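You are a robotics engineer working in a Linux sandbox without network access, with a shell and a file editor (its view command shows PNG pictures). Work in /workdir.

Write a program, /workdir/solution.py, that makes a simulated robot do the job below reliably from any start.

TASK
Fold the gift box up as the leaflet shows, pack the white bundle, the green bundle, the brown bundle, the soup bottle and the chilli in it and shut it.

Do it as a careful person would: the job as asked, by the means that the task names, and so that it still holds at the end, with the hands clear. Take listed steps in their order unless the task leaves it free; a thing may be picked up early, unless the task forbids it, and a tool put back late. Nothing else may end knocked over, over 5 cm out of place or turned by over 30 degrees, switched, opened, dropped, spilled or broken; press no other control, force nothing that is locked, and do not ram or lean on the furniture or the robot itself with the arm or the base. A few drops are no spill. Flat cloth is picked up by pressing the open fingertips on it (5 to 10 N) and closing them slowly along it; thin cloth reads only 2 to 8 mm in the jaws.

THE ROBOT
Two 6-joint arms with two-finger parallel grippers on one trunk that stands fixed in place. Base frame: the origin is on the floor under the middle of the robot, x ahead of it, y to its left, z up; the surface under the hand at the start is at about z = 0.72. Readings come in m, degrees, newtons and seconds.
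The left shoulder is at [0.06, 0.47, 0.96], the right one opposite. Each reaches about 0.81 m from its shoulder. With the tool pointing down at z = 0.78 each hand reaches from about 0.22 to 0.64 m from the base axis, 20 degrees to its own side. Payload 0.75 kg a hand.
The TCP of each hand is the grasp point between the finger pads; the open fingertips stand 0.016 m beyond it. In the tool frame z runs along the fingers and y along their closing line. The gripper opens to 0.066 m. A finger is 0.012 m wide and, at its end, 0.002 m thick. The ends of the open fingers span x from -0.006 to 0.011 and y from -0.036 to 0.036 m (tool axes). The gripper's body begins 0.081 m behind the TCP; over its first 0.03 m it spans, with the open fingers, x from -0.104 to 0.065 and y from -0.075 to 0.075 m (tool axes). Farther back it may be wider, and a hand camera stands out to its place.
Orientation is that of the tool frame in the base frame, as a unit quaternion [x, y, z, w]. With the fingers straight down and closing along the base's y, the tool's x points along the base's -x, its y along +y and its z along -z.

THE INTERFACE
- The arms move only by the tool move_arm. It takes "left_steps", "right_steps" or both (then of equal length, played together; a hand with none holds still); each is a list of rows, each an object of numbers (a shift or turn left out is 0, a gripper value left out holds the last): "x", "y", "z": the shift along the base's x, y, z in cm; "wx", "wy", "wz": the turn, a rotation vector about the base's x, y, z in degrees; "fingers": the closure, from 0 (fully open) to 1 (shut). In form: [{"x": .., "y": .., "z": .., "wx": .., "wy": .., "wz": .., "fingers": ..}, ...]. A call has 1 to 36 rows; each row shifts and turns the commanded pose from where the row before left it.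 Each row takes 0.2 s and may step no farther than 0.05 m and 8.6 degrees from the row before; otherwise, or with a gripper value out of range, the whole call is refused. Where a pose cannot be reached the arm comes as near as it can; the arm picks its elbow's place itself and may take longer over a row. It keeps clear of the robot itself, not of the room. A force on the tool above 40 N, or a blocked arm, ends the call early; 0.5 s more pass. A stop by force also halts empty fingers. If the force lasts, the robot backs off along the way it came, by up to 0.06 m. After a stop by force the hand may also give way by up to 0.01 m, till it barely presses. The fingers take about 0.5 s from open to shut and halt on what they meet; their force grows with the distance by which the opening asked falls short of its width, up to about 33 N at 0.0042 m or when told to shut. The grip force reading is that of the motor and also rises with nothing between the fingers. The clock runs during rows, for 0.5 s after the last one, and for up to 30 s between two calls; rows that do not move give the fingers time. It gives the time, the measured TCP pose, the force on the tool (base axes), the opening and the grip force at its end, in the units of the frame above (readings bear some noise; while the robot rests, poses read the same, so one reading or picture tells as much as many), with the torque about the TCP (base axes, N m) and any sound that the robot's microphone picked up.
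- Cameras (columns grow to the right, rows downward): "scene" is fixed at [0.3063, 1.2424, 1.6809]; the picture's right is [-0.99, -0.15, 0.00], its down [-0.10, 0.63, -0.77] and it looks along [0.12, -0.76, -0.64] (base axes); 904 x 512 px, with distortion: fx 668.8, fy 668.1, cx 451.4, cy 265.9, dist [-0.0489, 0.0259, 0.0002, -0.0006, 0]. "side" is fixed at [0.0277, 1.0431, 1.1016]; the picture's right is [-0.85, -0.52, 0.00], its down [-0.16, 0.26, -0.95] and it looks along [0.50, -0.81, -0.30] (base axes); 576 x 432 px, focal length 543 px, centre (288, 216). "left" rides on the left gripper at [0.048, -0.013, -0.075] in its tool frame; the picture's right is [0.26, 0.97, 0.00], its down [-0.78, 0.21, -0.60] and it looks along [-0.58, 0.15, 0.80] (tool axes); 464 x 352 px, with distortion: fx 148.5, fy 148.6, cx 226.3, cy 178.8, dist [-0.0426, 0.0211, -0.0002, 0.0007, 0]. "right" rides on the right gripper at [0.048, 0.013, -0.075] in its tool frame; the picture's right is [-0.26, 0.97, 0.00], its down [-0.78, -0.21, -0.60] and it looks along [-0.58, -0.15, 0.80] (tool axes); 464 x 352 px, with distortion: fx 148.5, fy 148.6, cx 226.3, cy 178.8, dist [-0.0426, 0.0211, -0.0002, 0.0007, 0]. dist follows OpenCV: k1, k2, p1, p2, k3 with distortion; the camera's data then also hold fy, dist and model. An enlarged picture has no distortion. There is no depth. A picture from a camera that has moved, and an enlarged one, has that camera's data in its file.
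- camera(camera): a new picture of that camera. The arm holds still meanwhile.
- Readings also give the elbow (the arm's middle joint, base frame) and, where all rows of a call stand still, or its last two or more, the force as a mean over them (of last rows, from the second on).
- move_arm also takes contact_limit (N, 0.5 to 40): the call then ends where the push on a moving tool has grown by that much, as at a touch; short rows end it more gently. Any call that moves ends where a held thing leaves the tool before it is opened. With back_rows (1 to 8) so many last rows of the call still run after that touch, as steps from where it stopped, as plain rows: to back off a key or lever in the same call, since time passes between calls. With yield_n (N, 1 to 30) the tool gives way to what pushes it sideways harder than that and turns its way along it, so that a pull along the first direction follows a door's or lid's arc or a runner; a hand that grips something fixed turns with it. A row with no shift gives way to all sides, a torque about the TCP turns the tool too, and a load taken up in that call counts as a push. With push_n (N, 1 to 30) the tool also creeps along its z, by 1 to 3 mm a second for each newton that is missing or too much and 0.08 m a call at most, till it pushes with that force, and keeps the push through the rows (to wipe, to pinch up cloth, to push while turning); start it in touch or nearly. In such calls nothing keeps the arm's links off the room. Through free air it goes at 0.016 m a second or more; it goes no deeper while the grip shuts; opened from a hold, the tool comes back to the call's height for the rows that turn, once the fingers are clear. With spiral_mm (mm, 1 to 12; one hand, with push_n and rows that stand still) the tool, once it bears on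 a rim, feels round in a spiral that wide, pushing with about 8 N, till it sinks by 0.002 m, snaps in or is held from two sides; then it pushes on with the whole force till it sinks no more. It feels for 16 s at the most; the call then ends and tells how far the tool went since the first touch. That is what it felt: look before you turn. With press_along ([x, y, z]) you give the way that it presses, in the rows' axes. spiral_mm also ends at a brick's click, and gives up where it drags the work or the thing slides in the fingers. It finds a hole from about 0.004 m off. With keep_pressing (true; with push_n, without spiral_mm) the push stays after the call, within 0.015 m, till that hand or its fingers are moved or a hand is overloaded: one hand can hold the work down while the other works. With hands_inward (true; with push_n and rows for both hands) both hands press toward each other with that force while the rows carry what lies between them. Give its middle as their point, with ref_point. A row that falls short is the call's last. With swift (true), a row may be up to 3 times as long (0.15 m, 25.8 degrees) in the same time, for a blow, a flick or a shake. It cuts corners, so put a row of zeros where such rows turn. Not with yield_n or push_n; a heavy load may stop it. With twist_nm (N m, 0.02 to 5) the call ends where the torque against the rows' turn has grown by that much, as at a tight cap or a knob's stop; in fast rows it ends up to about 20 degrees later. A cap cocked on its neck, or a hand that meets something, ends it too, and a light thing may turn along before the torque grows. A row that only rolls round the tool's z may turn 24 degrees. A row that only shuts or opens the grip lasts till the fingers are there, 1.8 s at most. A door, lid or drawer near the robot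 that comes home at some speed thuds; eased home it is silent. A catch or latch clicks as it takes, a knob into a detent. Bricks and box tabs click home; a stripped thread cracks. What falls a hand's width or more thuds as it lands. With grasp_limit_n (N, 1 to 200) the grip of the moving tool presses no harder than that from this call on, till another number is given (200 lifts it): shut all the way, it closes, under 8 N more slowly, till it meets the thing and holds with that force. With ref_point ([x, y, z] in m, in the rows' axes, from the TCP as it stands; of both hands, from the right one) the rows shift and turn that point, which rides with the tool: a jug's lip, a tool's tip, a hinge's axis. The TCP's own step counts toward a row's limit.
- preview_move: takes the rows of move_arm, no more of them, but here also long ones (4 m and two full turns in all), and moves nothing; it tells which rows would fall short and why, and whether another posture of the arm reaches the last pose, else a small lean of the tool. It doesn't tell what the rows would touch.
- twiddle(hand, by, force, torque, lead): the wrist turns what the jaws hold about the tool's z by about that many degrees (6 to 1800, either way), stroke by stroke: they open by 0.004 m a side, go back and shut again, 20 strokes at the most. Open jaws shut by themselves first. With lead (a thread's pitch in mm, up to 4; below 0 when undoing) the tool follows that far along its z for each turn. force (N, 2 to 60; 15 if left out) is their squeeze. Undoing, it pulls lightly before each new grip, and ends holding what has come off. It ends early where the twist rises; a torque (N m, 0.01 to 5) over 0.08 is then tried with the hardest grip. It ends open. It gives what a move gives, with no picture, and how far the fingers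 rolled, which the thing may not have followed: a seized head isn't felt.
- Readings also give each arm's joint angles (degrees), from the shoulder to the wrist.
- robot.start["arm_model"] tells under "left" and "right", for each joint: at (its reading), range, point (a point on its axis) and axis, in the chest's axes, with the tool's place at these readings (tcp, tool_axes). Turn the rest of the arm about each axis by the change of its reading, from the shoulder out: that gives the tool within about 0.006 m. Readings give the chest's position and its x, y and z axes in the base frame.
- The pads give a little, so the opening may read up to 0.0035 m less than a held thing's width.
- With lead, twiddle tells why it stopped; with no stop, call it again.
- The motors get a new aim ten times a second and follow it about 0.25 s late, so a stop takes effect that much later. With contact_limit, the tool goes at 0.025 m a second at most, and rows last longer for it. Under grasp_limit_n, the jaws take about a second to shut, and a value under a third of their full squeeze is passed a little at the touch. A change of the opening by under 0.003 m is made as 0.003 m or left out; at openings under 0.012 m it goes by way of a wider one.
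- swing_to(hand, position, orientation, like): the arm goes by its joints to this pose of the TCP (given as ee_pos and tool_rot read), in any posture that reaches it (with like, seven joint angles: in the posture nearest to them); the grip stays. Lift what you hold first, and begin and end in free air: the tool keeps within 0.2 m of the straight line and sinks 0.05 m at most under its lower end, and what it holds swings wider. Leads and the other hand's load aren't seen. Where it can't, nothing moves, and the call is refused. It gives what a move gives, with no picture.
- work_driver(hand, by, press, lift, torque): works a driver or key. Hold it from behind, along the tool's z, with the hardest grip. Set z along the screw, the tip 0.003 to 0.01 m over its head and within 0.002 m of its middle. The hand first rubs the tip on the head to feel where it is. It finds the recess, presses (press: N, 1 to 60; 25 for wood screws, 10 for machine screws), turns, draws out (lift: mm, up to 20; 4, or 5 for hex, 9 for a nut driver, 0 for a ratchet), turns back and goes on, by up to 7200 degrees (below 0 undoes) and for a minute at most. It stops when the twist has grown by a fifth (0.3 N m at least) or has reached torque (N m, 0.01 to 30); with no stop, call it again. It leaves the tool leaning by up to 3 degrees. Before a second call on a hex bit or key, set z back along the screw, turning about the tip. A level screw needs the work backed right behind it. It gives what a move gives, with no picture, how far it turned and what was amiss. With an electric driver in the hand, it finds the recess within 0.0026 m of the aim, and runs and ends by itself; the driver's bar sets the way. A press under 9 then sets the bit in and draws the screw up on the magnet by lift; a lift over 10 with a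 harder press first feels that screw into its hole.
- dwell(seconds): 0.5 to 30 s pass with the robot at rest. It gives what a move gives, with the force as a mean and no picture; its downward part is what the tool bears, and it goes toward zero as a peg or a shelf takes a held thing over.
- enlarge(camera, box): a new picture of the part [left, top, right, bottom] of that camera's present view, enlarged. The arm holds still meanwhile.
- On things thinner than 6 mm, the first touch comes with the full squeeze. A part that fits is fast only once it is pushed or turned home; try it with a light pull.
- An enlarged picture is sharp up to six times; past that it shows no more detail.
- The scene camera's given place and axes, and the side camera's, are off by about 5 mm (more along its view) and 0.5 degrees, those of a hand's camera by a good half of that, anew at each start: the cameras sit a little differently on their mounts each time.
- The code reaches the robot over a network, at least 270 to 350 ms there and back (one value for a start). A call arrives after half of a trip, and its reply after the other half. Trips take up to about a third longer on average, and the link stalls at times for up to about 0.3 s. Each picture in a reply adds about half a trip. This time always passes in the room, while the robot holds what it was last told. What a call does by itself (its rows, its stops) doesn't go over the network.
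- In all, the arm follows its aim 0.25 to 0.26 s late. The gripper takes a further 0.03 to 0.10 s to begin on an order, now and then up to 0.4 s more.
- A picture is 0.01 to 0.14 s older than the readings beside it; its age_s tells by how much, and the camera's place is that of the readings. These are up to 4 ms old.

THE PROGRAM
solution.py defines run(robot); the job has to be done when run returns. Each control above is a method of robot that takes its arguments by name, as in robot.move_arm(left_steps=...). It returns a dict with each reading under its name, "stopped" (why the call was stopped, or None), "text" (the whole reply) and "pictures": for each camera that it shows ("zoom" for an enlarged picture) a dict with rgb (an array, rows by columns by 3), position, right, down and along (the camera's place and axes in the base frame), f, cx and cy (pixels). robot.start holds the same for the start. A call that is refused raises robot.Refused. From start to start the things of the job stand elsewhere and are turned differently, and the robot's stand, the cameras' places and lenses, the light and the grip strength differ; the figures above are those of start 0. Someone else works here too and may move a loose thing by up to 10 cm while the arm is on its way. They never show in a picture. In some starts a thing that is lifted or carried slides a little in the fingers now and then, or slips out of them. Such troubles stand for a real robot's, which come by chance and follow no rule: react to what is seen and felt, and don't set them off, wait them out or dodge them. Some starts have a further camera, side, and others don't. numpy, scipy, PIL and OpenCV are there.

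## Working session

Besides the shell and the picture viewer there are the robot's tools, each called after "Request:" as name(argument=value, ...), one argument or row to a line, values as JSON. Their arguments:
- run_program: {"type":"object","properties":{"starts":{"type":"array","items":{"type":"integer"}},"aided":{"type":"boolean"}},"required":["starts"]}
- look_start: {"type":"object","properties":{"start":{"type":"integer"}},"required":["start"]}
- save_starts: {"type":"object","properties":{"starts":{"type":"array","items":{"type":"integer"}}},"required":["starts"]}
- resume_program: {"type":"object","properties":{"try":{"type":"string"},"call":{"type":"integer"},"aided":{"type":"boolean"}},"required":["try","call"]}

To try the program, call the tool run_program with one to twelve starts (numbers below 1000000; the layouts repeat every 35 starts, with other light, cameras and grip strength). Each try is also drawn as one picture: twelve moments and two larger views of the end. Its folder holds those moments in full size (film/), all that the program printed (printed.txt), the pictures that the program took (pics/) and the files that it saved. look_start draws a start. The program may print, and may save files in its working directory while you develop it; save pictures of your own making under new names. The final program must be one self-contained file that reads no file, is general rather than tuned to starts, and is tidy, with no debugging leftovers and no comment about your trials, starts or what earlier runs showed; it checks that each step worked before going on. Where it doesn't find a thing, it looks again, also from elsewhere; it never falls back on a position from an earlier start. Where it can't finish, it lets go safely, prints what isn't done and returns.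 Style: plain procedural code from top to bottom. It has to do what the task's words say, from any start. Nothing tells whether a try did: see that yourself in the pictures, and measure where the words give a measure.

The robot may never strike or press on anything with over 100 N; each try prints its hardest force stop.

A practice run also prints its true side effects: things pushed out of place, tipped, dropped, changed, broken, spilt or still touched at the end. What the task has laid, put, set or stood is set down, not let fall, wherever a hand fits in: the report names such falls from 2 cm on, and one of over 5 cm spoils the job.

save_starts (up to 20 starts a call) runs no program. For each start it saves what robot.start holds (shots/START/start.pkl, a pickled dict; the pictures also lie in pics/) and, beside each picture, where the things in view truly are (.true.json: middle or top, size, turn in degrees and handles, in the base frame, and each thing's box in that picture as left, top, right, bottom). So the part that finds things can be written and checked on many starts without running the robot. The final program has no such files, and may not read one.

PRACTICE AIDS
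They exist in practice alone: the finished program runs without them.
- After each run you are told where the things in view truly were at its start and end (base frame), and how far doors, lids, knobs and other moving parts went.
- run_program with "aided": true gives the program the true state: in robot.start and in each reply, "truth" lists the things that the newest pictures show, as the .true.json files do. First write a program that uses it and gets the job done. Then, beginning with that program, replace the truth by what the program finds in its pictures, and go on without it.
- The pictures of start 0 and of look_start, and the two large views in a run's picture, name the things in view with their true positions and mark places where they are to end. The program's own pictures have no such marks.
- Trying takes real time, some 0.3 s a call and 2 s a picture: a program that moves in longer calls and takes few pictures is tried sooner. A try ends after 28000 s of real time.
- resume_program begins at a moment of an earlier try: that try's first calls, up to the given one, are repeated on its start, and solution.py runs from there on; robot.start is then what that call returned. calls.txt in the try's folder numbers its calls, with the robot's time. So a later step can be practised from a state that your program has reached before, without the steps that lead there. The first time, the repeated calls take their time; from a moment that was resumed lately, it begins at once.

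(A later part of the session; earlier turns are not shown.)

Request:
run_program(
  starts=[1,3,6,11,12,13,14,15],
  aided=true,
)

```text
start 1: the program ran to its end; ended at 1918 s after 816 calls; force stops 0; side effects: none; picture: runs/068_start1/film.png
truly, at the start (base frame, m): gift box middle [0.391, 0.119, 0.721], turned 34.0 degrees; white bundle middle [0.344, -0.133, 0.73], turned -35.0 degrees; gift box inside top [0.39, 0.12, 0.723], turned 34.0 degrees; green bundle middle [0.52, -0.347, 0.73], turned 162.0 degrees; brown bundle middle [0.356, -0.35, 0.73], turned -126.0 degrees; soup bottle middle [0.595, -0.113, 0.732], turned -170.0 degrees; chilli middle [0.611, -0.191, 0.733], turned -2.0 degrees; gift box left side middle [0.285, 0.046, 0.721], turned to 0.0 degrees (shut 90.0, open 0.0); gift box left front ear middle [0.346, -0.042, 0.721], turned to -0.0 degrees (shut 90.0, open 0.0); gift box front wall middle [0.452, 0.029, 0.721], turned to -0.0 degrees (shut 90.0, open 0.0); gift box wall top middle [0.469, 0.005, 0.721], turned to -0.0 degrees (shut 90.0, open 0.0); gift box inner wall middle [0.486, -0.02, 0.721], turned to -0.0 degrees (shut 90.0, open 0.0); gift box left back ear middle [0.225, 0.135, 0.721], turned to 0.0 degrees (shut 90.0, open 0.0); gift box back wall middle [0.33, 0.208, 0.721], turned to -0.0 degrees (shut 90.0, open 0.0); gift box right side middle [0.497, 0.191, 0.721], turned to 0.0 degrees (shut 90.0, open 0.0); gift box right front ear middle [0.557, 0.102, 0.721], turned to -0.0 degrees (shut 90.0, open 0.0)
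truly, at the end (base frame, m): gift box middle [0.394, -0.061, 0.721], turned -2.0 degrees; white bundle middle [0.392, -0.11, 0.734], turned -2.0 degrees; gift box inside top [0.394, -0.059, 0.723], turned -2.0 degrees; green bundle middle [0.392, -0.077, 0.733], turned 178.0 degrees; brown bundle middle [0.395, -0.047, 0.733], turned -2.0 degrees; soup bottle middle [0.426, -0.012, 0.735], turned 179.0 degrees; chilli middle [0.343, -0.006, 0.736], turned 146.0 degrees; gift box wall top middle [0.391, -0.139, 0.774], turned to 90.6 degrees (shut 90.0, open 0.0); gift box front wall middle [0.391, -0.142, 0.748], turned to 89.5 degrees (shut 90.0, open 0.0); gift box inner wall middle [0.391, -0.135, 0.748], turned to 88.7 degrees (shut 90.0, open 0.0); gift box left front ear middle [0.318, -0.136, 0.748], turned to 89.6 degrees (shut 90.0, open 0.0); gift box lid flap middle [0.391, -0.131, 0.746], turned to 86.4 degrees (shut 90.0, open 0.0); gift box right front ear middle [0.463, -0.142, 0.748], turned to 89.6 degrees (shut 90.0, open 0.0); gift box lid middle [0.394, -0.054, 0.771], turned to 93.6 degrees (shut 90.0, open 0.0); gift box left side middle [0.292, -0.057, 0.748], turned to 89.6 degrees (shut 90.0, open 0.0); gift box left lid wing middle [0.297, -0.053, 0.751], turned to 91.2 degrees (shut 90.0, open 0.0)
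truly, parts that move: gift box left side turns from 90 (shut) to 0 (open) degrees: 0 at the start, 0 to 154.8 on the way, 89.6 at the end; gift box left front ear turns from 90 (shut) to 0 (open) degrees: -0 at the start, -59 to 156.5 on the way, 89.6 at the end; gift box front wall turns from 90 (shut) to 0 (open) degrees: -0 at the start, -0.1 to 90.5 on the way, 89.5 at the end; gift box wall top turns from 90 (shut) to 0 (open) degrees: -0 at the start, -0.3 to 97.8 on the way, 90.6 at the end; gift box inner wall turns from 90 (shut) to 0 (open) degrees: -0 at the start, -0 to 109.3 on the way, 88.7 at the end; gift box left back ear turns from 90 (shut) to 0 (open) degrees: 0 at the start, -59 to 156.5 on the way, 89.5 at the end; gift box back wall turns from 90 (shut) to 0 (open) degrees: -0 at the start, -1 to 90.5 on the way, 88.7 at the end; gift box right side turns from 90 (shut) to 0 (open) degrees: 0 at the start, 0 to 160.4 on the way, 89.6 at the end

start 3: the program ran to its end; ended at 557 s after 235 calls; force stops 0; side effects: none; picture: runs/068_start3/film.png
truly, at the start (base frame, m): gift box middle [0.444, 0.152, 0.721], turned 18.0 degrees; white bundle middle [0.369, -0.107, 0.73], turned 6.0 degrees; gift box inside top [0.443, 0.154, 0.723], turned 18.0 degrees; green bundle middle [0.427, -0.221, 0.73], turned 30.0 degrees; brown bundle middle [0.512, -0.362, 0.73], turned 178.0 degrees; soup bottle middle [0.59, -0.063, 0.732], turned -156.0 degrees; chilli middle [0.703, -0.207, 0.733], turned 43.0 degrees; gift box left side middle [0.322, 0.113, 0.721], turned to 0.0 degrees (shut 90.0, open 0.0); gift box back wall middle [0.411, 0.255, 0.721], turned to -0.0 degrees (shut 90.0, open 0.0); gift box left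 back ear middle [0.29, 0.216, 0.721], turned to 0.0 degrees (shut 90.0, open 0.0); gift box front wall middle [0.477, 0.049, 0.721], turned to -0.0 degrees (shut 90.0, open 0.0); gift box left front ear middle [0.354, 0.011, 0.721], turned to -0.0 degrees (shut 90.0, open 0.0); gift box wall top middle [0.486, 0.02, 0.721], turned to -0.0 degrees (shut 90.0, open 0.0); gift box inner wall middle [0.495, -0.008, 0.721], turned to -0.0 degrees (shut 90.0, open 0.0); gift box right side middle [0.566, 0.191, 0.721], turned to 0.0 degrees (shut 90.0, open 0.0); gift box right back ear middle [0.534, 0.293, 0.721], turned to 0.0 degrees (shut 90.0, open 0.0)
truly, at the end (base frame, m): gift box middle [0.382, 0.096, 0.722], turned 14.0 degrees; white bundle middle [0.436, -0.547, 0.73], turned 91.0 degrees; gift box inside top [0.382, 0.097, 0.723], turned 14.0 degrees; green bundle middle [0.319, -0.55, 0.73], turned 91.0 degrees; brown bundle middle [0.376, -0.546, 0.73], turned 90.0 degrees; soup bottle middle [0.495, -0.549, 0.732], turned -89.0 degrees; chilli middle [0.539, -0.47, 0.733], turned 102.0 degrees; gift box lid flap middle [0.306, 0.396, 0.721], turned to 0.0 degrees (shut 90.0, open 0.0); gift box lid middle [0.33, 0.3, 0.721], turned to -0.0 degrees (shut 90.0, open 0.0); gift box right lid wing middle [0.443, 0.332, 0.722], turned to 0.0 degrees (shut 90.0, open 0.0); gift box left lid wing middle [0.216, 0.275, 0.722], turned to 0.0 degrees (shut 90.0, open 0.0); gift box back wall middle [0.355, 0.201, 0.721], turned to -0.0 degrees (shut 90.0, open 0.0); gift box right back ear middle [0.48, 0.231, 0.722], turned to 0.0 degrees (shut 90.0, open 0.0); gift box left back ear middle [0.232, 0.168, 0.722], turned to 0.0 degrees (shut 90.0, open 0.0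); gift box inner wall middle [0.423, -0.067, 0.722], turned to -0.0 degrees (shut 90.0, open 0.0); gift box wall top middle [0.416, -0.038, 0.722], turned to -0.0 degrees (shut 90.0, open 0.0)
truly, parts that move: gift box left side turns from 90 (shut) to 0 (open) degrees: 0 at the start, 0 to 0 on the way, 0 at the end; gift box back wall turns from 90 (shut) to 0 (open) degrees: -0 at the start, -0 to -0 on the way, -0 at the end; gift box left back ear turns from 90 (shut) to 0 (open) degrees: 0 at the start, 0 to 0 on the way, 0 at the end; gift box front wall turns from 90 (shut) to 0 (open) degrees: -0 at the start, -0 to -0 on the way, 0 at the end; gift box left front ear turns from 90 (shut) to 0 (open) degrees: -0 at the start, -0 to -0 on the way, 0 at the end; gift box wall top turns from 90 (shut) to 0 (open) degrees: -0 at the start, -0 to -0 on the way, -0 at the end; gift box inner wall turns from 90 (shut) to 0 (open) degrees: -0 at the start, -0 to -0 on the way, -0 at the end; gift box right side turns from 90 (shut) to 0 (open) degrees: 0 at the start, 0 to 0 on the way, 0 at the end
Trouble: the right hand did not get down to the card.
Trouble: the right hand did not get down to the card.
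Trouble: the right hand did not get down to the card.

start 6: the program ran to its end; ended at 2000 s after 856 calls; force stops 0; side effects: none; picture: runs/068_start6/film.png
truly, at the start (base frame, m): gift box middle [0.362, 0.225, 0.721], turned 11.0 degrees; white bundle middle [0.358, -0.005, 0.73], turned -174.0 degrees; gift box inside top [0.362, 0.227, 0.723], turned 11.0 degrees; green bundle middle [0.661, -0.142, 0.73], turned -67.0 degrees; brown bundle middle [0.318, -0.183, 0.73], turned 136.0 degrees; soup bottle middle [0.479, -0.271, 0.732], turned -27.0 degrees; chilli middle [0.432, -0.08, 0.733], turned 82.0 degrees; gift box front wall middle [0.382, 0.119, 0.721], turned to -0.0 degrees (shut 90.0, open 0.0); gift box wall top middle [0.387, 0.089, 0.721], turned to -0.0 degrees (shut 90.0, open 0.0); gift box left front ear middle [0.256, 0.096, 0.721], turned to -0.0 degrees (shut 90.0, open 0.0); gift box inner wall middle [0.393, 0.06, 0.721], turned to -0.0 degrees (shut 90.0, open 0.0); gift box left side middle [0.236, 0.202, 0.721], turned to 0.0 degrees (shut 90.0, open 0.0); gift box right front ear middle [0.507, 0.143, 0.721], turned to -0.0 degrees (shut 90.0, open 0.0); gift box right side middle [0.488, 0.248, 0.721], turned to 0.0 degrees (shut 90.0, open 0.0); gift box back wall middle [0.342, 0.331, 0.721], turned to -0.0 degrees (shut 90.0, open 0.0); gift box left back ear middle [0.216, 0.307, 0.721], turned to 0.0 degrees (shut 90.0, open 0.0)
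truly, at the end (base frame, m): gift box middle [0.398, -0.067, 0.721], turned -1.0 degrees; white bundle middle [0.394, -0.119, 0.733], turned -2.0 degrees; gift box inside top [0.398, -0.066, 0.723], turned -1.0 degrees; green bundle middle [0.396, -0.088, 0.733], turned -1.0 degrees; brown bundle middle [0.397, -0.057, 0.733], turned 178.0 degrees; soup bottle middle [0.427, -0.02, 0.735], turned -2.0 degrees; chilli middle [0.347, -0.015, 0.736], turned 141.0 degrees; gift box wall top middle [0.397, -0.146, 0.774], turned to 90.8 degrees (shut 90.0, open 0.0); gift box front wall middle [0.397, -0.149, 0.748], turned to 89.5 degrees (shut 90.0, open 0.0); gift box left front ear middle [0.324, -0.145, 0.748], turned to 89.6 degrees (shut 90.0, open 0.0); gift box inner wall middle [0.397, -0.142, 0.748], turned to 88.5 degrees (shut 90.0, open 0.0); gift box lid flap middle [0.397, -0.139, 0.746], turned to 88.1 degrees (shut 90.0, open 0.0); gift box right front ear middle [0.469, -0.147, 0.748], turned to 89.6 degrees (shut 90.0, open 0.0); gift box lid middle [0.398, -0.063, 0.771], turned to 92.2 degrees (shut 90.0, open 0.0); gift box left lid wing middle [0.302, -0.063, 0.751], turned to 91.9 degrees (shut 90.0, open 0.0); gift box left side middle [0.296, -0.066, 0.748], turned to 89.5 degrees (shut 90.0, open 0.0)
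truly, parts that move: gift box front wall turns from 90 (shut) to 0 (open) degrees: -0 at the start, -0.1 to 90.5 on the way, 89.5 at the end; gift box wall top turns from 90 (shut) to 0 (open) degrees: -0 at the start, -0.3 to 97.7 on the way, 90.8 at the end; gift box left front ear turns from 90 (shut) to 0 (open) degrees: -0 at the start, -60.9 to 157.3 on the way, 89.6 at the end; gift box inner wall turns from 90 (shut) to 0 (open) degrees: -0 at the start, -0 to 109.7 on the way, 88.5 at the end; gift box left side turns from 90 (shut) to 0 (open) degrees: 0 at the start, 0 to 155.4 on the way, 89.5 at the end; gift box right front ear turns from 90 (shut) to 0 (open) degrees: -0 at the start, -77.1 to 157.3 on the way, 89.6 at the end; gift box right side turns from 90 (shut) to 0 (open) degrees: 0 at the start, 0 to 160.5 on the way, 89.5 at the end; gift box back wall turns from 90 (shut) to 0 (open) degrees: -0 at the start, -0.3 to 90.5 on the way, 90.3 at the end

start 11: the program ran to its end; ended at 2350 s after 998 calls; force stops 0; side effects: none; picture: runs/068_start11/film.png
truly, at the start (base frame, m): gift box middle [0.418, 0.134, 0.721], turned -30.0 degrees; white bundle middle [0.46, -0.124, 0.73], turned -3.0 degrees; gift box inside top [0.419, 0.136, 0.723], turned -30.0 degrees; green bundle middle [0.512, -0.406, 0.73], turned 12.0 degrees; brown bundle middle [0.364, -0.271, 0.73], turned -141.0 degrees; soup bottle middle [0.599, -0.291, 0.732], turned -38.0 degrees; chilli middle [0.546, -0.189, 0.733], turned -116.0 degrees; gift box front wall middle [0.364, 0.04, 0.721], turned to -0.0 degrees (shut 90.0, open 0.0); gift box wall top middle [0.349, 0.014, 0.721], turned to -0.0 degrees (shut 90.0, open 0.0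); gift box right side middle [0.529, 0.071, 0.721], turned to 0.0 degrees (shut 90.0, open 0.0); gift box left side middle [0.306, 0.198, 0.721], turned to 0.0 degrees (shut 90.0, open 0.0); gift box back wall middle [0.471, 0.229, 0.721], turned to -0.0 degrees (shut 90.0, open 0.0); gift box inner wall middle [0.335, -0.011, 0.721], turned to -0.0 degrees (shut 90.0, open 0.0); gift box right front ear middle [0.476, -0.022, 0.721], turned to -0.0 degrees (shut 90.0, open 0.0); gift box left front ear middle [0.253, 0.104, 0.721], turned to -0.0 degrees (shut 90.0, open 0.0); gift box right back ear middle [0.582, 0.165, 0.721], turned to 0.0 degrees (shut 90.0, open 0.0)
truly, at the end (base frame, m): gift box middle [0.392, -0.065, 0.721], turned 0.0 degrees; white bundle middle [0.391, -0.113, 0.733], turned -1.0 degrees; gift box inside top [0.392, -0.064, 0.723], turned 0.0 degrees; green bundle middle [0.39, -0.083, 0.733], turned -1.0 degrees; brown bundle middle [0.391, -0.055, 0.733], turned -1.0 degrees; soup bottle middle [0.417, -0.017, 0.735], turned 0.0 degrees; chilli middle [0.339, -0.013, 0.736], turned -56.0 degrees; gift box wall top middle [0.392, -0.144, 0.774], turned to 92.1 degrees (shut 90.0, open 0.0); gift box front wall middle [0.392, -0.147, 0.748], turned to 89.5 degrees (shut 90.0, open 0.0); gift box left front ear middle [0.319, -0.143, 0.748], turned to 89.6 degrees (shut 90.0, open 0.0); gift box lid flap middle [0.392, -0.136, 0.753], turned to 87.7 degrees (shut 90.0, open 0.0); gift box inner wall middle [0.392, -0.14, 0.748], turned to 87.1 degrees (shut 90.0, open 0.0); gift box right front ear middle [0.464, -0.144, 0.748], turned to 89.6 degrees (shut 90.0, open 0.0); gift box lid middle [0.392, -0.058, 0.775], turned to 92.0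 degrees (shut 90.0, open 0.0); gift box left lid wing middle [0.296, -0.061, 0.755], turned to 93.0 degrees (shut 90.0, open 0.0); gift box left side middle [0.29, -0.065, 0.748], turned to 89.6 degrees (shut 90.0, open 0.0)
truly, parts that move: gift box front wall turns from 90 (shut) to 0 (open) degrees: -0 at the start, -0.1 to 90.5 on the way, 89.5 at the end; gift box wall top turns from 90 (shut) to 0 (open) degrees: -0 at the start, -0.2 to 97.7 on the way, 92.1 at the end; gift box right side turns from 90 (shut) to 0 (open) degrees: 0 at the start, 0 to 160.5 on the way, 89.6 at the end; gift box left side turns from 90 (shut) to 0 (open) degrees: 0 at the start, 0 to 158.2 on the way, 89.6 at the end; gift box back wall turns from 90 (shut) to 0 (open) degrees: -0 at the start, -0.3 to 90.5 on the way, 87.6 at the end; gift box inner wall turns from 90 (shut) to 0 (open) degrees: -0 at the start, -0 to 109.4 on the way, 87.1 at the end; gift box right front ear turns from 90 (shut) to 0 (open) degrees: -0 at the start, -77.2 to 154 on the way, 89.6 at the end; gift box left front ear turns from 90 (shut) to 0 (open) degrees: -0 at the start, -69.8 to 155.2 on the way, 89.6 at the end

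start 12: the program ran to its end; ended at 1905 s after 839 calls; force stops 0; side effects: none; picture: runs/068_start12/film.png
truly, at the start (base frame, m): gift box middle [0.347, 0.157, 0.721], turned 0.0 degrees; white bundle middle [0.444, -0.057, 0.73], turned -170.0 degrees; gift box inside top [0.347, 0.159, 0.723], turned 0.0 degrees; green bundle middle [0.339, -0.143, 0.73], turned -20.0 degrees; brown bundle middle [0.516, -0.283, 0.73], turned 161.0 degrees; soup bottle middle [0.634, -0.091, 0.732], turned 38.0 degrees; chilli middle [0.518, -0.149, 0.733], turned -58.0 degrees; gift box front wall middle [0.346, 0.049, 0.721], turned to -0.0 degrees (shut 90.0, open 0.0); gift box wall top middle [0.346, 0.019, 0.721], turned to -0.0 degrees (shut 90.0, open 0.0); gift box inner wall middle [0.346, -0.01, 0.721], turned to -0.0 degrees (shut 90.0, open 0.0); gift box left side middle [0.219, 0.158, 0.721], turned to 0.0 degrees (shut 90.0, open 0.0); gift box left front ear middle [0.218, 0.05, 0.721], turned to -0.0 degrees (shut 90.0, open 0.0); gift box right side middle [0.475, 0.157, 0.721], turned to 0.0 degrees (shut 90.0, open 0.0); gift box right front ear middle [0.474, 0.049, 0.721], turned to -0.0 degrees (shut 90.0, open 0.0); gift box back wall middle [0.347, 0.265, 0.721], turned to -0.0 degrees (shut 90.0, open 0.0); gift box left back ear middle [0.219, 0.265, 0.721], turned to 0.0 degrees (shut 90.0, open 0.0)
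truly, at the end (base frame, m): gift box middle [0.395, -0.064, 0.721], turned -4.0 degrees; white bundle middle [0.392, -0.112, 0.733], turned -4.0 degrees; gift box inside top [0.395, -0.062, 0.723], turned -4.0 degrees; green bundle middle [0.393, -0.087, 0.733], turned -4.0 degrees; brown bundle middle [0.395, -0.052, 0.733], turned 176.0 degrees; soup bottle middle [0.425, -0.017, 0.735], turned 176.0 degrees; chilli middle [0.347, -0.009, 0.736], turned -1.0 degrees; gift box wall top middle [0.389, -0.142, 0.774], turned to 92.0 degrees (shut 90.0, open 0.0); gift box front wall middle [0.389, -0.145, 0.748], turned to 89.5 degrees (shut 90.0, open 0.0); gift box inner wall middle [0.39, -0.138, 0.748], turned to 87.2 degrees (shut 90.0, open 0.0); gift box lid flap middle [0.39, -0.134, 0.752], turned to 87.1 degrees (shut 90.0, open 0.0); gift box left front ear middle [0.317, -0.137, 0.748], turned to 89.6 degrees (shut 90.0, open 0.0); gift box right front ear middle [0.462, -0.147, 0.748], turned to 89.6 degrees (shut 90.0, open 0.0); gift box lid middle [0.395, -0.057, 0.774], turned to 92.6 degrees (shut 90.0, open 0.0); gift box left lid wing middle [0.298, -0.053, 0.754], turned to 90.3 degrees (shut 90.0, open 0.0); gift box left side middle [0.293, -0.057, 0.748], turned to 89.5 degrees (shut 90.0, open 0.0)
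truly, parts that move: gift box front wall turns from 90 (shut) to 0 (open) degrees: -0 at the start, -0.1 to 90.5 on the way, 89.5 at the end; gift box wall top turns from 90 (shut) to 0 (open) degrees: -0 at the start, -0.3 to 97.8 on the way, 92 at the end; gift box inner wall turns from 90 (shut) to 0 (open) degrees: -0 at the start, -0 to 109.4 on the way, 87.2 at the end; gift box left side turns from 90 (shut) to 0 (open) degrees: 0 at the start, 0 to 153.8 on the way, 89.5 at the end; gift box left front ear turns from 90 (shut) to 0 (open) degrees: -0 at the start, -55.5 to 153.6 on the way, 89.6 at the end; gift box right side turns from 90 (shut) to 0 (open) degrees: 0 at the start, 0 to 160.7 on the way, 89.6 at the end; gift box right front ear turns from 90 (shut) to 0 (open) degrees: -0 at the start, -77.6 to 155.4 on the way, 89.6 at the end; gift box back wall turns from 90 (shut) to 0 (open) degrees: -0 at the start, -0.4 to 90.5 on the way, 87.6 at the end

start 13: the program ran to its end; ended at 1942 s after 802 calls; force stops 0; side effects: none; picture: runs/068_start13/film.png
truly, at the start (base frame, m): gift box middle [0.381, 0.266, 0.721], turned 14.0 degrees; white bundle middle [0.307, -0.016, 0.73], turned 3.0 degrees; gift box inside top [0.381, 0.268, 0.723], turned 14.0 degrees; green bundle middle [0.351, -0.13, 0.73], turned 13.0 degrees; brown bundle middle [0.518, -0.241, 0.73], turned 20.0 degrees; soup bottle middle [0.581, -0.023, 0.732], turned -36.0 degrees; chilli middle [0.517, -0.121, 0.733], turned -148.0 degrees; gift box front wall middle [0.407, 0.161, 0.721], turned to -0.0 degrees (shut 90.0, open 0.0); gift box wall top middle [0.414, 0.132, 0.721], turned to -0.0 degrees (shut 90.0, open 0.0); gift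 box inner wall middle [0.421, 0.103, 0.721], turned to -0.0 degrees (shut 90.0, open 0.0); gift box left front ear middle [0.282, 0.132, 0.721], turned to -0.0 degrees (shut 90.0, open 0.0); gift box left side middle [0.257, 0.236, 0.721], turned to 0.0 degrees (shut 90.0, open 0.0); gift box right front ear middle [0.531, 0.192, 0.721], turned to -0.0 degrees (shut 90.0, open 0.0); gift box right side middle [0.506, 0.296, 0.721], turned to 0.0 degrees (shut 90.0, open 0.0); gift box back wall middle [0.356, 0.371, 0.721], turned to -0.0 degrees (shut 90.0, open 0.0); gift box left back ear middle [0.232, 0.341, 0.721], turned to 0.0 degrees (shut 90.0, open 0.0)
truly, at the end (base frame, m): gift box middle [0.392, -0.057, 0.721], turned -2.0 degrees; white bundle middle [0.391, -0.098, 0.734], turned 178.0 degrees; gift box inside top [0.392, -0.055, 0.723], turned -2.0 degrees; green bundle middle [0.39, -0.071, 0.734], turned 178.0 degrees; brown bundle middle [0.389, -0.047, 0.733], turned 178.0 degrees; soup bottle middle [0.42, -0.012, 0.735], turned -2.0 degrees; chilli middle [0.343, -0.004, 0.736], turned -123.0 degrees; gift box wall top middle [0.389, -0.136, 0.774], turned to 91.7 degrees (shut 90.0, open 0.0); gift box front wall middle [0.389, -0.139, 0.748], turned to 89.5 degrees (shut 90.0, open 0.0); gift box inner wall middle [0.389, -0.132, 0.748], turned to 87.5 degrees (shut 90.0, open 0.0); gift box left front ear middle [0.317, -0.133, 0.748], turned to 89.6 degrees (shut 90.0, open 0.0); gift box lid flap middle [0.389, -0.128, 0.746], turned to 87.7 degrees (shut 90.0, open 0.0); gift box right front ear middle [0.462, -0.138, 0.748], turned to 89.6 degrees (shut 90.0, open 0.0); gift box lid middle [0.392, -0.052, 0.771], turned to 92.5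 degrees (shut 90.0, open 0.0); gift box left lid wing middle [0.296, -0.051, 0.751], turned to 93.2 degrees (shut 90.0, open 0.0); gift box left side middle [0.29, -0.054, 0.748], turned to 89.7 degrees (shut 90.0, open 0.0)
truly, parts that move: gift box front wall turns from 90 (shut) to 0 (open) degrees: -0 at the start, -0.1 to 90.5 on the way, 89.5 at the end; gift box wall top turns from 90 (shut) to 0 (open) degrees: -0 at the start, -0.2 to 97.9 on the way, 91.7 at the end; gift box inner wall turns from 90 (shut) to 0 (open) degrees: -0 at the start, -0 to 109.4 on the way, 87.5 at the end; gift box left front ear turns from 90 (shut) to 0 (open) degrees: -0 at the start, -61.3 to 156.3 on the way, 89.6 at the end; gift box left side turns from 90 (shut) to 0 (open) degrees: 0 at the start, 0 to 155.5 on the way, 89.7 at the end; gift box right front ear turns from 90 (shut) to 0 (open) degrees: -0 at the start, -77.5 to 153.4 on the way, 89.6 at the end; gift box right side turns from 90 (shut) to 0 (open) degrees: 0 at the start, 0 to 160.6 on the way, 89.5 at the end; gift box back wall turns from 90 (shut) to 0 (open) degrees: -0 at the start, -0.8 to 90.5 on the way, 90 at the end

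start 14: the program ran to its end; ended at 1980 s after 857 calls; force stops 0; side effects: none; picture: runs/068_start14/film.png
truly, at the start (base frame, m): gift box middle [0.36, 0.316, 0.721], turned 21.0 degrees; white bundle middle [0.363, 0.026, 0.73], turned -13.0 degrees; gift box inside top [0.359, 0.317, 0.723], turned 21.0 degrees; green bundle middle [0.319, -0.107, 0.73], turned -16.0 degrees; brown bundle middle [0.432, -0.242, 0.73], turned 18.0 degrees; soup bottle middle [0.512, -0.068, 0.732], turned 67.0 degrees; chilli middle [0.581, -0.08, 0.733], turned -174.0 degrees; gift box front wall middle [0.399, 0.215, 0.721], turned to -0.0 degrees (shut 90.0, open 0.0); gift box wall top middle [0.41, 0.187, 0.721], turned to -0.0 degrees (shut 90.0, open 0.0); gift box inner wall middle [0.42, 0.159, 0.721], turned to -0.0 degrees (shut 90.0, open 0.0); gift box left front ear middle [0.279, 0.17, 0.721], turned to -0.0 degrees (shut 90.0, open 0.0); gift box right front ear middle [0.518, 0.261, 0.721], turned to -0.0 degrees (shut 90.0, open 0.0); gift box left side middle [0.24, 0.27, 0.721], turned to 0.0 degrees (shut 90.0, open 0.0); gift box right side middle [0.48, 0.362, 0.721], turned to 0.0 degrees (shut 90.0, open 0.0); gift box back wall middle [0.321, 0.417, 0.721], turned to -0.0 degrees (shut 90.0, open 0.0); gift box left back ear middle [0.202, 0.37, 0.721], turned to 0.0 degrees (shut 90.0, open 0.0)
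truly, at the end (base frame, m): gift box middle [0.392, -0.061, 0.721], turned 0.0 degrees; white bundle middle [0.394, -0.106, 0.733], turned 1.0 degrees; gift box inside top [0.392, -0.06, 0.723], turned 0.0 degrees; green bundle middle [0.393, -0.078, 0.733], turned 1.0 degrees; brown bundle middle [0.389, -0.047, 0.733], turned 180.0 degrees; soup bottle middle [0.42, -0.012, 0.735], turned -179.0 degrees; chilli middle [0.339, -0.011, 0.736], turned -56.0 degrees; gift box wall top middle [0.392, -0.14, 0.774], turned to 90.7 degrees (shut 90.0, open 0.0); gift box front wall middle [0.393, -0.143, 0.748], turned to 89.5 degrees (shut 90.0, open 0.0); gift box left front ear middle [0.32, -0.14, 0.748], turned to 89.6 degrees (shut 90.0, open 0.0); gift box inner wall middle [0.392, -0.136, 0.748], turned to 88.5 degrees (shut 90.0, open 0.0); gift box lid flap middle [0.392, -0.133, 0.746], turned to 87.6 degrees (shut 90.0, open 0.0); gift box right front ear middle [0.465, -0.139, 0.748], turned to 89.6 degrees (shut 90.0, open 0.0); gift box lid middle [0.392, -0.056, 0.771], turned to 92.6 degrees (shut 90.0, open 0.0); gift box left lid wing middle [0.296, -0.06, 0.751], turned to 93.4 degrees (shut 90.0, open 0.0); gift box left side middle [0.29, -0.062, 0.748], turned to 89.6 degrees (shut 90.0, open 0.0)
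truly, parts that move: gift box front wall turns from 90 (shut) to 0 (open) degrees: -0 at the start, -0.1 to 90.5 on the way, 89.5 at the end; gift box wall top turns from 90 (shut) to 0 (open) degrees: -0 at the start, -0 to 97.8 on the way, 90.7 at the end; gift box inner wall turns from 90 (shut) to 0 (open) degrees: -0 at the start, -0 to 109.3 on the way, 88.5 at the end; gift box left front ear turns from 90 (shut) to 0 (open) degrees: -0 at the start, -63.6 to 154.2 on the way, 89.6 at the end; gift box right front ear turns from 90 (shut) to 0 (open) degrees: -0 at the start, -77 to 155.4 on the way, 89.6 at the end; gift box left side turns from 90 (shut) to 0 (open) degrees: 0 at the start, 0 to 156.3 on the way, 89.6 at the end; gift box right side turns from 90 (shut) to 0 (open) degrees: 0 at the start, 0 to 160.5 on the way, 89.5 at the end; gift box back wall turns from 90 (shut) to 0 (open) degrees: -0 at the start, -0.6 to 90.5 on the way, 89.9 at the end

start 15: the program ran to its end; ended at 2980 s after 1113 calls; force stops 0; side effects: none; picture: runs/068_start15/film.png
truly, at the start (base frame, m): gift box middle [0.42, 0.267, 0.721], turned 4.0 degrees; white bundle middle [0.402, -0.018, 0.73], turned -1.0 degrees; gift box inside top [0.42, 0.269, 0.723], turned 4.0 degrees; green bundle middle [0.333, -0.115, 0.73], turned 10.0 degrees; brown bundle middle [0.437, -0.28, 0.73], turned 95.0 degrees; soup bottle middle [0.552, -0.156, 0.732], turned 3.0 degrees; chilli middle [0.533, 0.023, 0.733], turned 29.0 degrees; gift box front wall middle [0.427, 0.159, 0.721], turned to -0.0 degrees (shut 90.0, open 0.0); gift box left front ear middle [0.3, 0.151, 0.721], turned to -0.0 degrees (shut 90.0, open 0.0); gift box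 left side middle [0.292, 0.258, 0.721], turned to 0.0 degrees (shut 90.0, open 0.0); gift box wall top middle [0.429, 0.129, 0.721], turned to -0.0 degrees (shut 90.0, open 0.0); gift box inner wall middle [0.431, 0.1, 0.721], turned to -0.0 degrees (shut 90.0, open 0.0); gift box back wall middle [0.412, 0.375, 0.721], turned to -0.0 degrees (shut 90.0, open 0.0); gift box left back ear middle [0.285, 0.366, 0.721], turned to 0.0 degrees (shut 90.0, open 0.0); gift box right front ear middle [0.555, 0.169, 0.721], turned to -0.0 degrees (shut 90.0, open 0.0); gift box right side middle [0.548, 0.276, 0.721], turned to 0.0 degrees (shut 90.0, open 0.0)
truly, at the end (base frame, m): gift box middle [0.42, 0.267, 0.721], turned 4.0 degrees; white bundle middle [0.414, -0.55, 0.73], turned -91.0 degrees; gift box inside top [0.42, 0.269, 0.723], turned 4.0 degrees; green bundle middle [0.353, -0.555, 0.73], turned 89.0 degrees; brown bundle middle [0.293, -0.552, 0.73], turned 89.0 degrees; soup bottle middle [0.473, -0.56, 0.732], turned 88.0 degrees; chilli middle [0.533, 0.023, 0.733], turned 29.0 degrees; gift box back wall middle [0.412, 0.375, 0.721], turned to -0.0 degrees (shut 90.0, open 0.0); gift box left back ear middle [0.285, 0.366, 0.721], turned to 0.0 degrees (shut 90.0, open 0.0); gift box left side middle [0.292, 0.258, 0.721], turned to 0.0 degrees (shut 90.0, open 0.0); gift box lid middle [0.405, 0.478, 0.721], turned to 0.0 degrees (shut 90.0, open 0.0); gift box left lid wing middle [0.288, 0.473, 0.721], turned to 0.0 degrees (shut 90.0, open 0.0); gift box right back ear middle [0.54, 0.383, 0.721], turned to 0.0 degrees (shut 90.0, open 0.0); gift box right side middle [0.548, 0.276, 0.721], turned to 0.0 degrees (shut 90.0, open 0.0); gift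 box front wall middle [0.427, 0.159, 0.721], turned to -0.0 degrees (shut 90.0, open 0.0); gift box left front ear middle [0.3, 0.151, 0.721], turned to -0.0 degrees (shut 90.0, open 0.0)
truly, parts that move: gift box front wall turns from 90 (shut) to 0 (open) degrees: -0 at the start, -0 to -0 on the way, -0 at the end; gift box left front ear turns from 90 (shut) to 0 (open) degrees: -0 at the start, -0 to -0 on the way, -0 at the end; gift box left side turns from 90 (shut) to 0 (open) degrees: 0 at the start, 0 to 0 on the way, 0 at the end; gift box wall top turns from 90 (shut) to 0 (open) degrees: -0 at the start, -0 to -0 on the way, -0 at the end; gift box inner wall turns from 90 (shut) to 0 (open) degrees: -0 at the start, -0 to -0 on the way, -0 at the end; gift box back wall turns from 90 (shut) to 0 (open) degrees: -0 at the start, -0 to -0 on the way, -0 at the end; gift box left back ear turns from 90 (shut) to 0 (open) degrees: 0 at the start, 0 to 0 on the way, 0 at the end; gift box right front ear turns from 90 (shut) to 0 (open) degrees: -0 at the start, -0 to -0 on the way, -0 at the end
Trouble: the chilli can't be brought to its place.
Trouble: the chilli can't be brought to its place.
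Trouble: the chilli can't be brought to its place.
```

```bash
cd /workdir; dev/sum
```

```text
# 068_start1
553 ! ['heard: click, click']
DONE 816 t1918 {'x': 394, 'y': -61, 'yaw': -2, 'Fr': 90, 'To': 91, 'In': 89, 'Li': 94, 'Fl': 86, 'FFE': 90, 'NS': 90, 'NFE': 90, 'NW': 91, 'Ba': 88}
# 068_start11
722 ! ['heard: click, click']
DONE 998 t2350 {'x': 392, 'y': -65, 'yaw': 0, 'Fr': 90, 'To': 92, 'In': 87, 'Li': 92, 'Fl': 88, 'FFE': 90, 'NS': 90, 'NFE': 90, 'NW': 93, 'Ba': 88}
# 068_start12
572 ! ['heard: click, click']
DONE 839 t1904 {'x': 395, 'y': -64, 'yaw': -4, 'Fr': 90, 'To': 92, 'In': 87, 'Li': 93, 'Fl': 87, 'FFE': 90, 'NS': 90, 'NFE': 90, 'NW': 90, 'Ba': 87}
# 068_start13
539 ! ['heard: click, click']
DONE 802 t1942 {'x': 392, 'y': -57, 'yaw': -2, 'Fr': 90, 'To': 92, 'In': 88, 'Li': 92, 'Fl': 88, 'FFE': 90, 'NS': 90, 'NFE': 90, 'NW': 93, 'Ba': 90}
# 068_start14
596 ! ['heard: click, click']
DONE 857 t1980 {'x': 392, 'y': -61, 'yaw': 0, 'Fr': 90, 'To': 91, 'In': 88, 'Li': 93, 'Fl': 88, 'FFE': 90, 'NS': 90, 'NFE': 90, 'NW': 93, 'Ba': 91}
# 068_start15
TROUBLE 447 Trouble("the chilli can't be brought to its place") clear_table:1036 bring:1025 
TROUBLE 769 Trouble("the chilli can't be brought to its place") clear_table:1036 bring:1025 
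TROUBLE 1105 Trouble("the chilli can't be brought to its place") clear_table:1036 bring:1025 
FAIL 1113 AssertionError() steps:1651 
# 068_start3
TROUBLE 171 Trouble('the right hand did not get down to the card') measure_arms:1220 slide:1090 hold:1058 
TROUBLE 199 Trouble('the right hand did not get down to the card') measure_arms:1220 slide:1090 hold:1058 
TROUBLE 227 Trouble('the right hand did not get down to the card') measure_arms:1220 slide:1090 hold:1058 
FAIL 235 AssertionError() steps:1651 [382,96,14,t0]
# 068_start6
572 ! ['heard: click, click']
DONE 856 t2000 {'x': 398, 'y': -67, 'yaw': -1, 'Fr': 90, 'To': 91, 'In': 88, 'Li': 92, 'Fl': 88, 'FFE': 90, 'NS': 90, 'NFE': 90, 'NW': 92, 'Ba': 91}
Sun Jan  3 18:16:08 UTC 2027
```

```bash
cd /workdir; ls src; wc -l src/*.py; cat runs/068_start3/out.txt | tail -60
```

```text
a_arms.py
b_box.py
c_find.py
d_carry.py
dry.py
e_fold.py
ed.py
marg.py
mk
off.py
shim.py
t1.py
t2.py
t3.py
t4.py
t5.py
t6.py
t7.py
x_full.py
x_in.py
x_rec.py
  327 src/a_arms.py
  363 src/b_box.py
  110 src/c_find.py
  241 src/d_carry.py
   32 src/dry.py
  508 src/e_fold.py
    7 src/ed.py
   16 src/marg.py
   13 src/off.py
  114 src/shim.py
   17 src/t1.py
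   13 src/t2.py
   14 src/t3.py
   29 src/t4.py
    8 src/t5.py
   13 src/t6.py
   12 src/t7.py
    3 src/x_full.py
    6 src/x_in.py
   20 src/x_rec.py
 1866 total
86 set_down:6 R(-280 -641 8.8) e(0 0 0) f(0 0 0) w29.4 
90 look_at_t:4 spot brown bundle [-14.8   4.1  -0.5] 0.30@8
90 plan right white bundle [ 370. -113.  185.] [365.   0.   0.] [ 430. -550.  450.]
93 look_at_t:4 spot white bundle [-2.3  1.1 -1.5] 0.30@8
97 take:8 R(-148 -223 8.9) e(1 1 0) f(-1 -1 1) w22.4 
102 set_down:6 R(-221 -659 8.7) e(1 -1 0) f(0 0 0) w29.4 
106 look_at_t:4 spot white bundle [-13.8   5.1  -1. ] 0.30@8
106 plan right soup bottle [590. -73. 203.] [383. -30.   0.] [ 490. -550.  450.]
110 look_at_t:4 spot soup bottle [-0.7 -1.3 -1.5] 0.10@5
114 take:8 R(78 -249 10.4) e(2 0 1) f(-1 0 0) w31.5 
119 set_down:6 R(-163 -676 9.5) e(1 -1 1) f(0 0 -2) w38.8 
123 look_at_t:4 spot soup bottle [-12.3   4.6  -1. ] -0.09@5
123 plan right chilli [ 702. -216.    0.] [ 30 -38   0] [ 535 -475   90]
126 look_at_t:4 spot chilli [-6.5 -2.9  0. ] 0.08@3
130 take:8 R(140 -419 11.9) e(4 1 3) f(-1 0 0) w34.7 
135 set_down:6 R(-97 -618 11.0) e(3 -1 2) f(-1 0 -1) w41.6 
139 look_at_t:4 spot chilli [-10.5   2.1   0. ] -0.05@3
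142 survey:9 spot white bundle [-12.3  -5.9  -0.5] 0.24@0
142 survey:9 spot green bundle [-12.3  -3.4  -1. ] 0.24@0
142 survey:9 spot brown bundle [-12.8  -3.9  -0.5] 0.30@8
142 survey:9 spot soup bottle [-12.3  -2.4   0. ] 0.22@3
142 survey:9 spot chilli [-12.    0.1   0. ] 0.11@6
== measure_arms 143 t329
146 slide:6 see l 172/0.96 [ 0.1  0.9 -1.4] 
149 hold:2 see l 170/0.98 [-0.6  0.5 -1.3] 
151 hold:4 L(0 23 6.1) e(0 -2 3) f(0 0 -3) w0.0 [445,151,18,t0]
152 hold:5 L(0 23 6.3) e(0 -1 1) f(0 0 -15) w0.0 [446,150,18,t0]
153 drag:7 L(-6 24 6.0) e(-6 1 0) f(-2 -3 -15) w0.0 [385,89,15,t0]
154 drag:7 L(0 23 6.0) e(-1 0 0) f(3 1 -12) w0.0 [390,90,15,t0]
155 drag:8 L(4 23 6.0) e(4 0 1) f(-1 0 -2) w0.0 [394,91,15,t0]
159 slide:6 see l 116/0.75 [-0.8  0.8 -0.3] 
168 hold:2 see r 132/1.00 [-2.5  0.5 -0.3] 
170 hold:4 R(4 -22 9.9) e(4 3 7) f(0 0 -3) w0.0 [394,93,16,t0]
171 hold:5 R(4 -21 10.2) e(0 1 1) f(0 0 -8) w0.0 [394,94,16,t0]
TROUBLE 171 Trouble('the right hand did not get down to the card') measure_arms:1220 slide:1090 hold:1058 
172 let_go:5 L(38 266 117.5) e(-2 1 -1) f(-1 0 3) w65.5 
173 let_go:6 L(38 266 117.4) e(-2 1 -1) f(-1 0 4) w65.5 
176 let_go:5 R(4 -21 10.0) e(0 0 1) f(0 0 -1) w0.0 
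177 let_go:6 R(6 -22 10.0) e(2 0 1) f(-1 -1 1) w15.0 [390,94,15,t0]
== measure_arms 179 t408
187 slide:6 see l 193/0.89 [-0.2  1.1 -0.9] 
196 hold:2 see r 132/0.99 [-2.5  1.3 -0.6] 
198 hold:4 R(2 -21 10.1) e(2 4 7) f(1 1 -4) w0.0 [390,95,15,t0]
199 hold:5 R(3 -20 10.0) e(1 1 1) f(0 0 -7) w0.0 [390,96,15,t0]
TROUBLE 199 Trouble('the right hand did not get down to the card') measure_arms:1220 slide:1090 hold:1058 
200 let_go:5 L(40 265 119.2) e(0 1 0) f(0 0 0) w65.5 
201 let_go:6 L(40 265 119.2) e(0 1 0) f(0 0 0) w65.5 
204 let_go:5 R(4 -19 9.9) e(1 2 1) f(0 0 0) w0.0 [391,98,15,t0]
205 let_go:6 R(5 -19 10.0) e(2 1 1) f(0 0 -1) w14.7 [387,98,15,t0]
== measure_arms 207 t483
215 slide:6 see l 192/0.91 [-0.7  0.7 -1.3] 
224 hold:2 see r 130/0.99 [-3.7  0.3 -1. ] 
226 hold:4 R(2 -23 9.9) e(2 2 7) f(2 2 -5) w0.0 [386,97,15,t0]
227 hold:5 R(3 -22 10.1) e(1 0 1) f(-1 0 -7) w0.0 [386,98,15,t0]
TROUBLE 227 Trouble('the right hand did not get down to the card') measure_arms:1220 slide:1090 hold:1058 
228 let_go:5 L(38 264 118.5) e(-2 1 -1) f(0 0 1) w65.5 
229 let_go:6 L(38 264 118.5) e(-2 1 -1) f(0 0 1) w65.5 
232 let_go:5 R(3 -22 9.9) e(0 0 1) f(1 1 -1) w0.0 [386,97,15,t0]
233 let_go:6 R(4 -23 9.9) e(1 0 1) f(1 1 -1) w14.7 [384,97,14,t0]
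FAIL 235 AssertionError() steps:1651 [382,96,14,t0]
```

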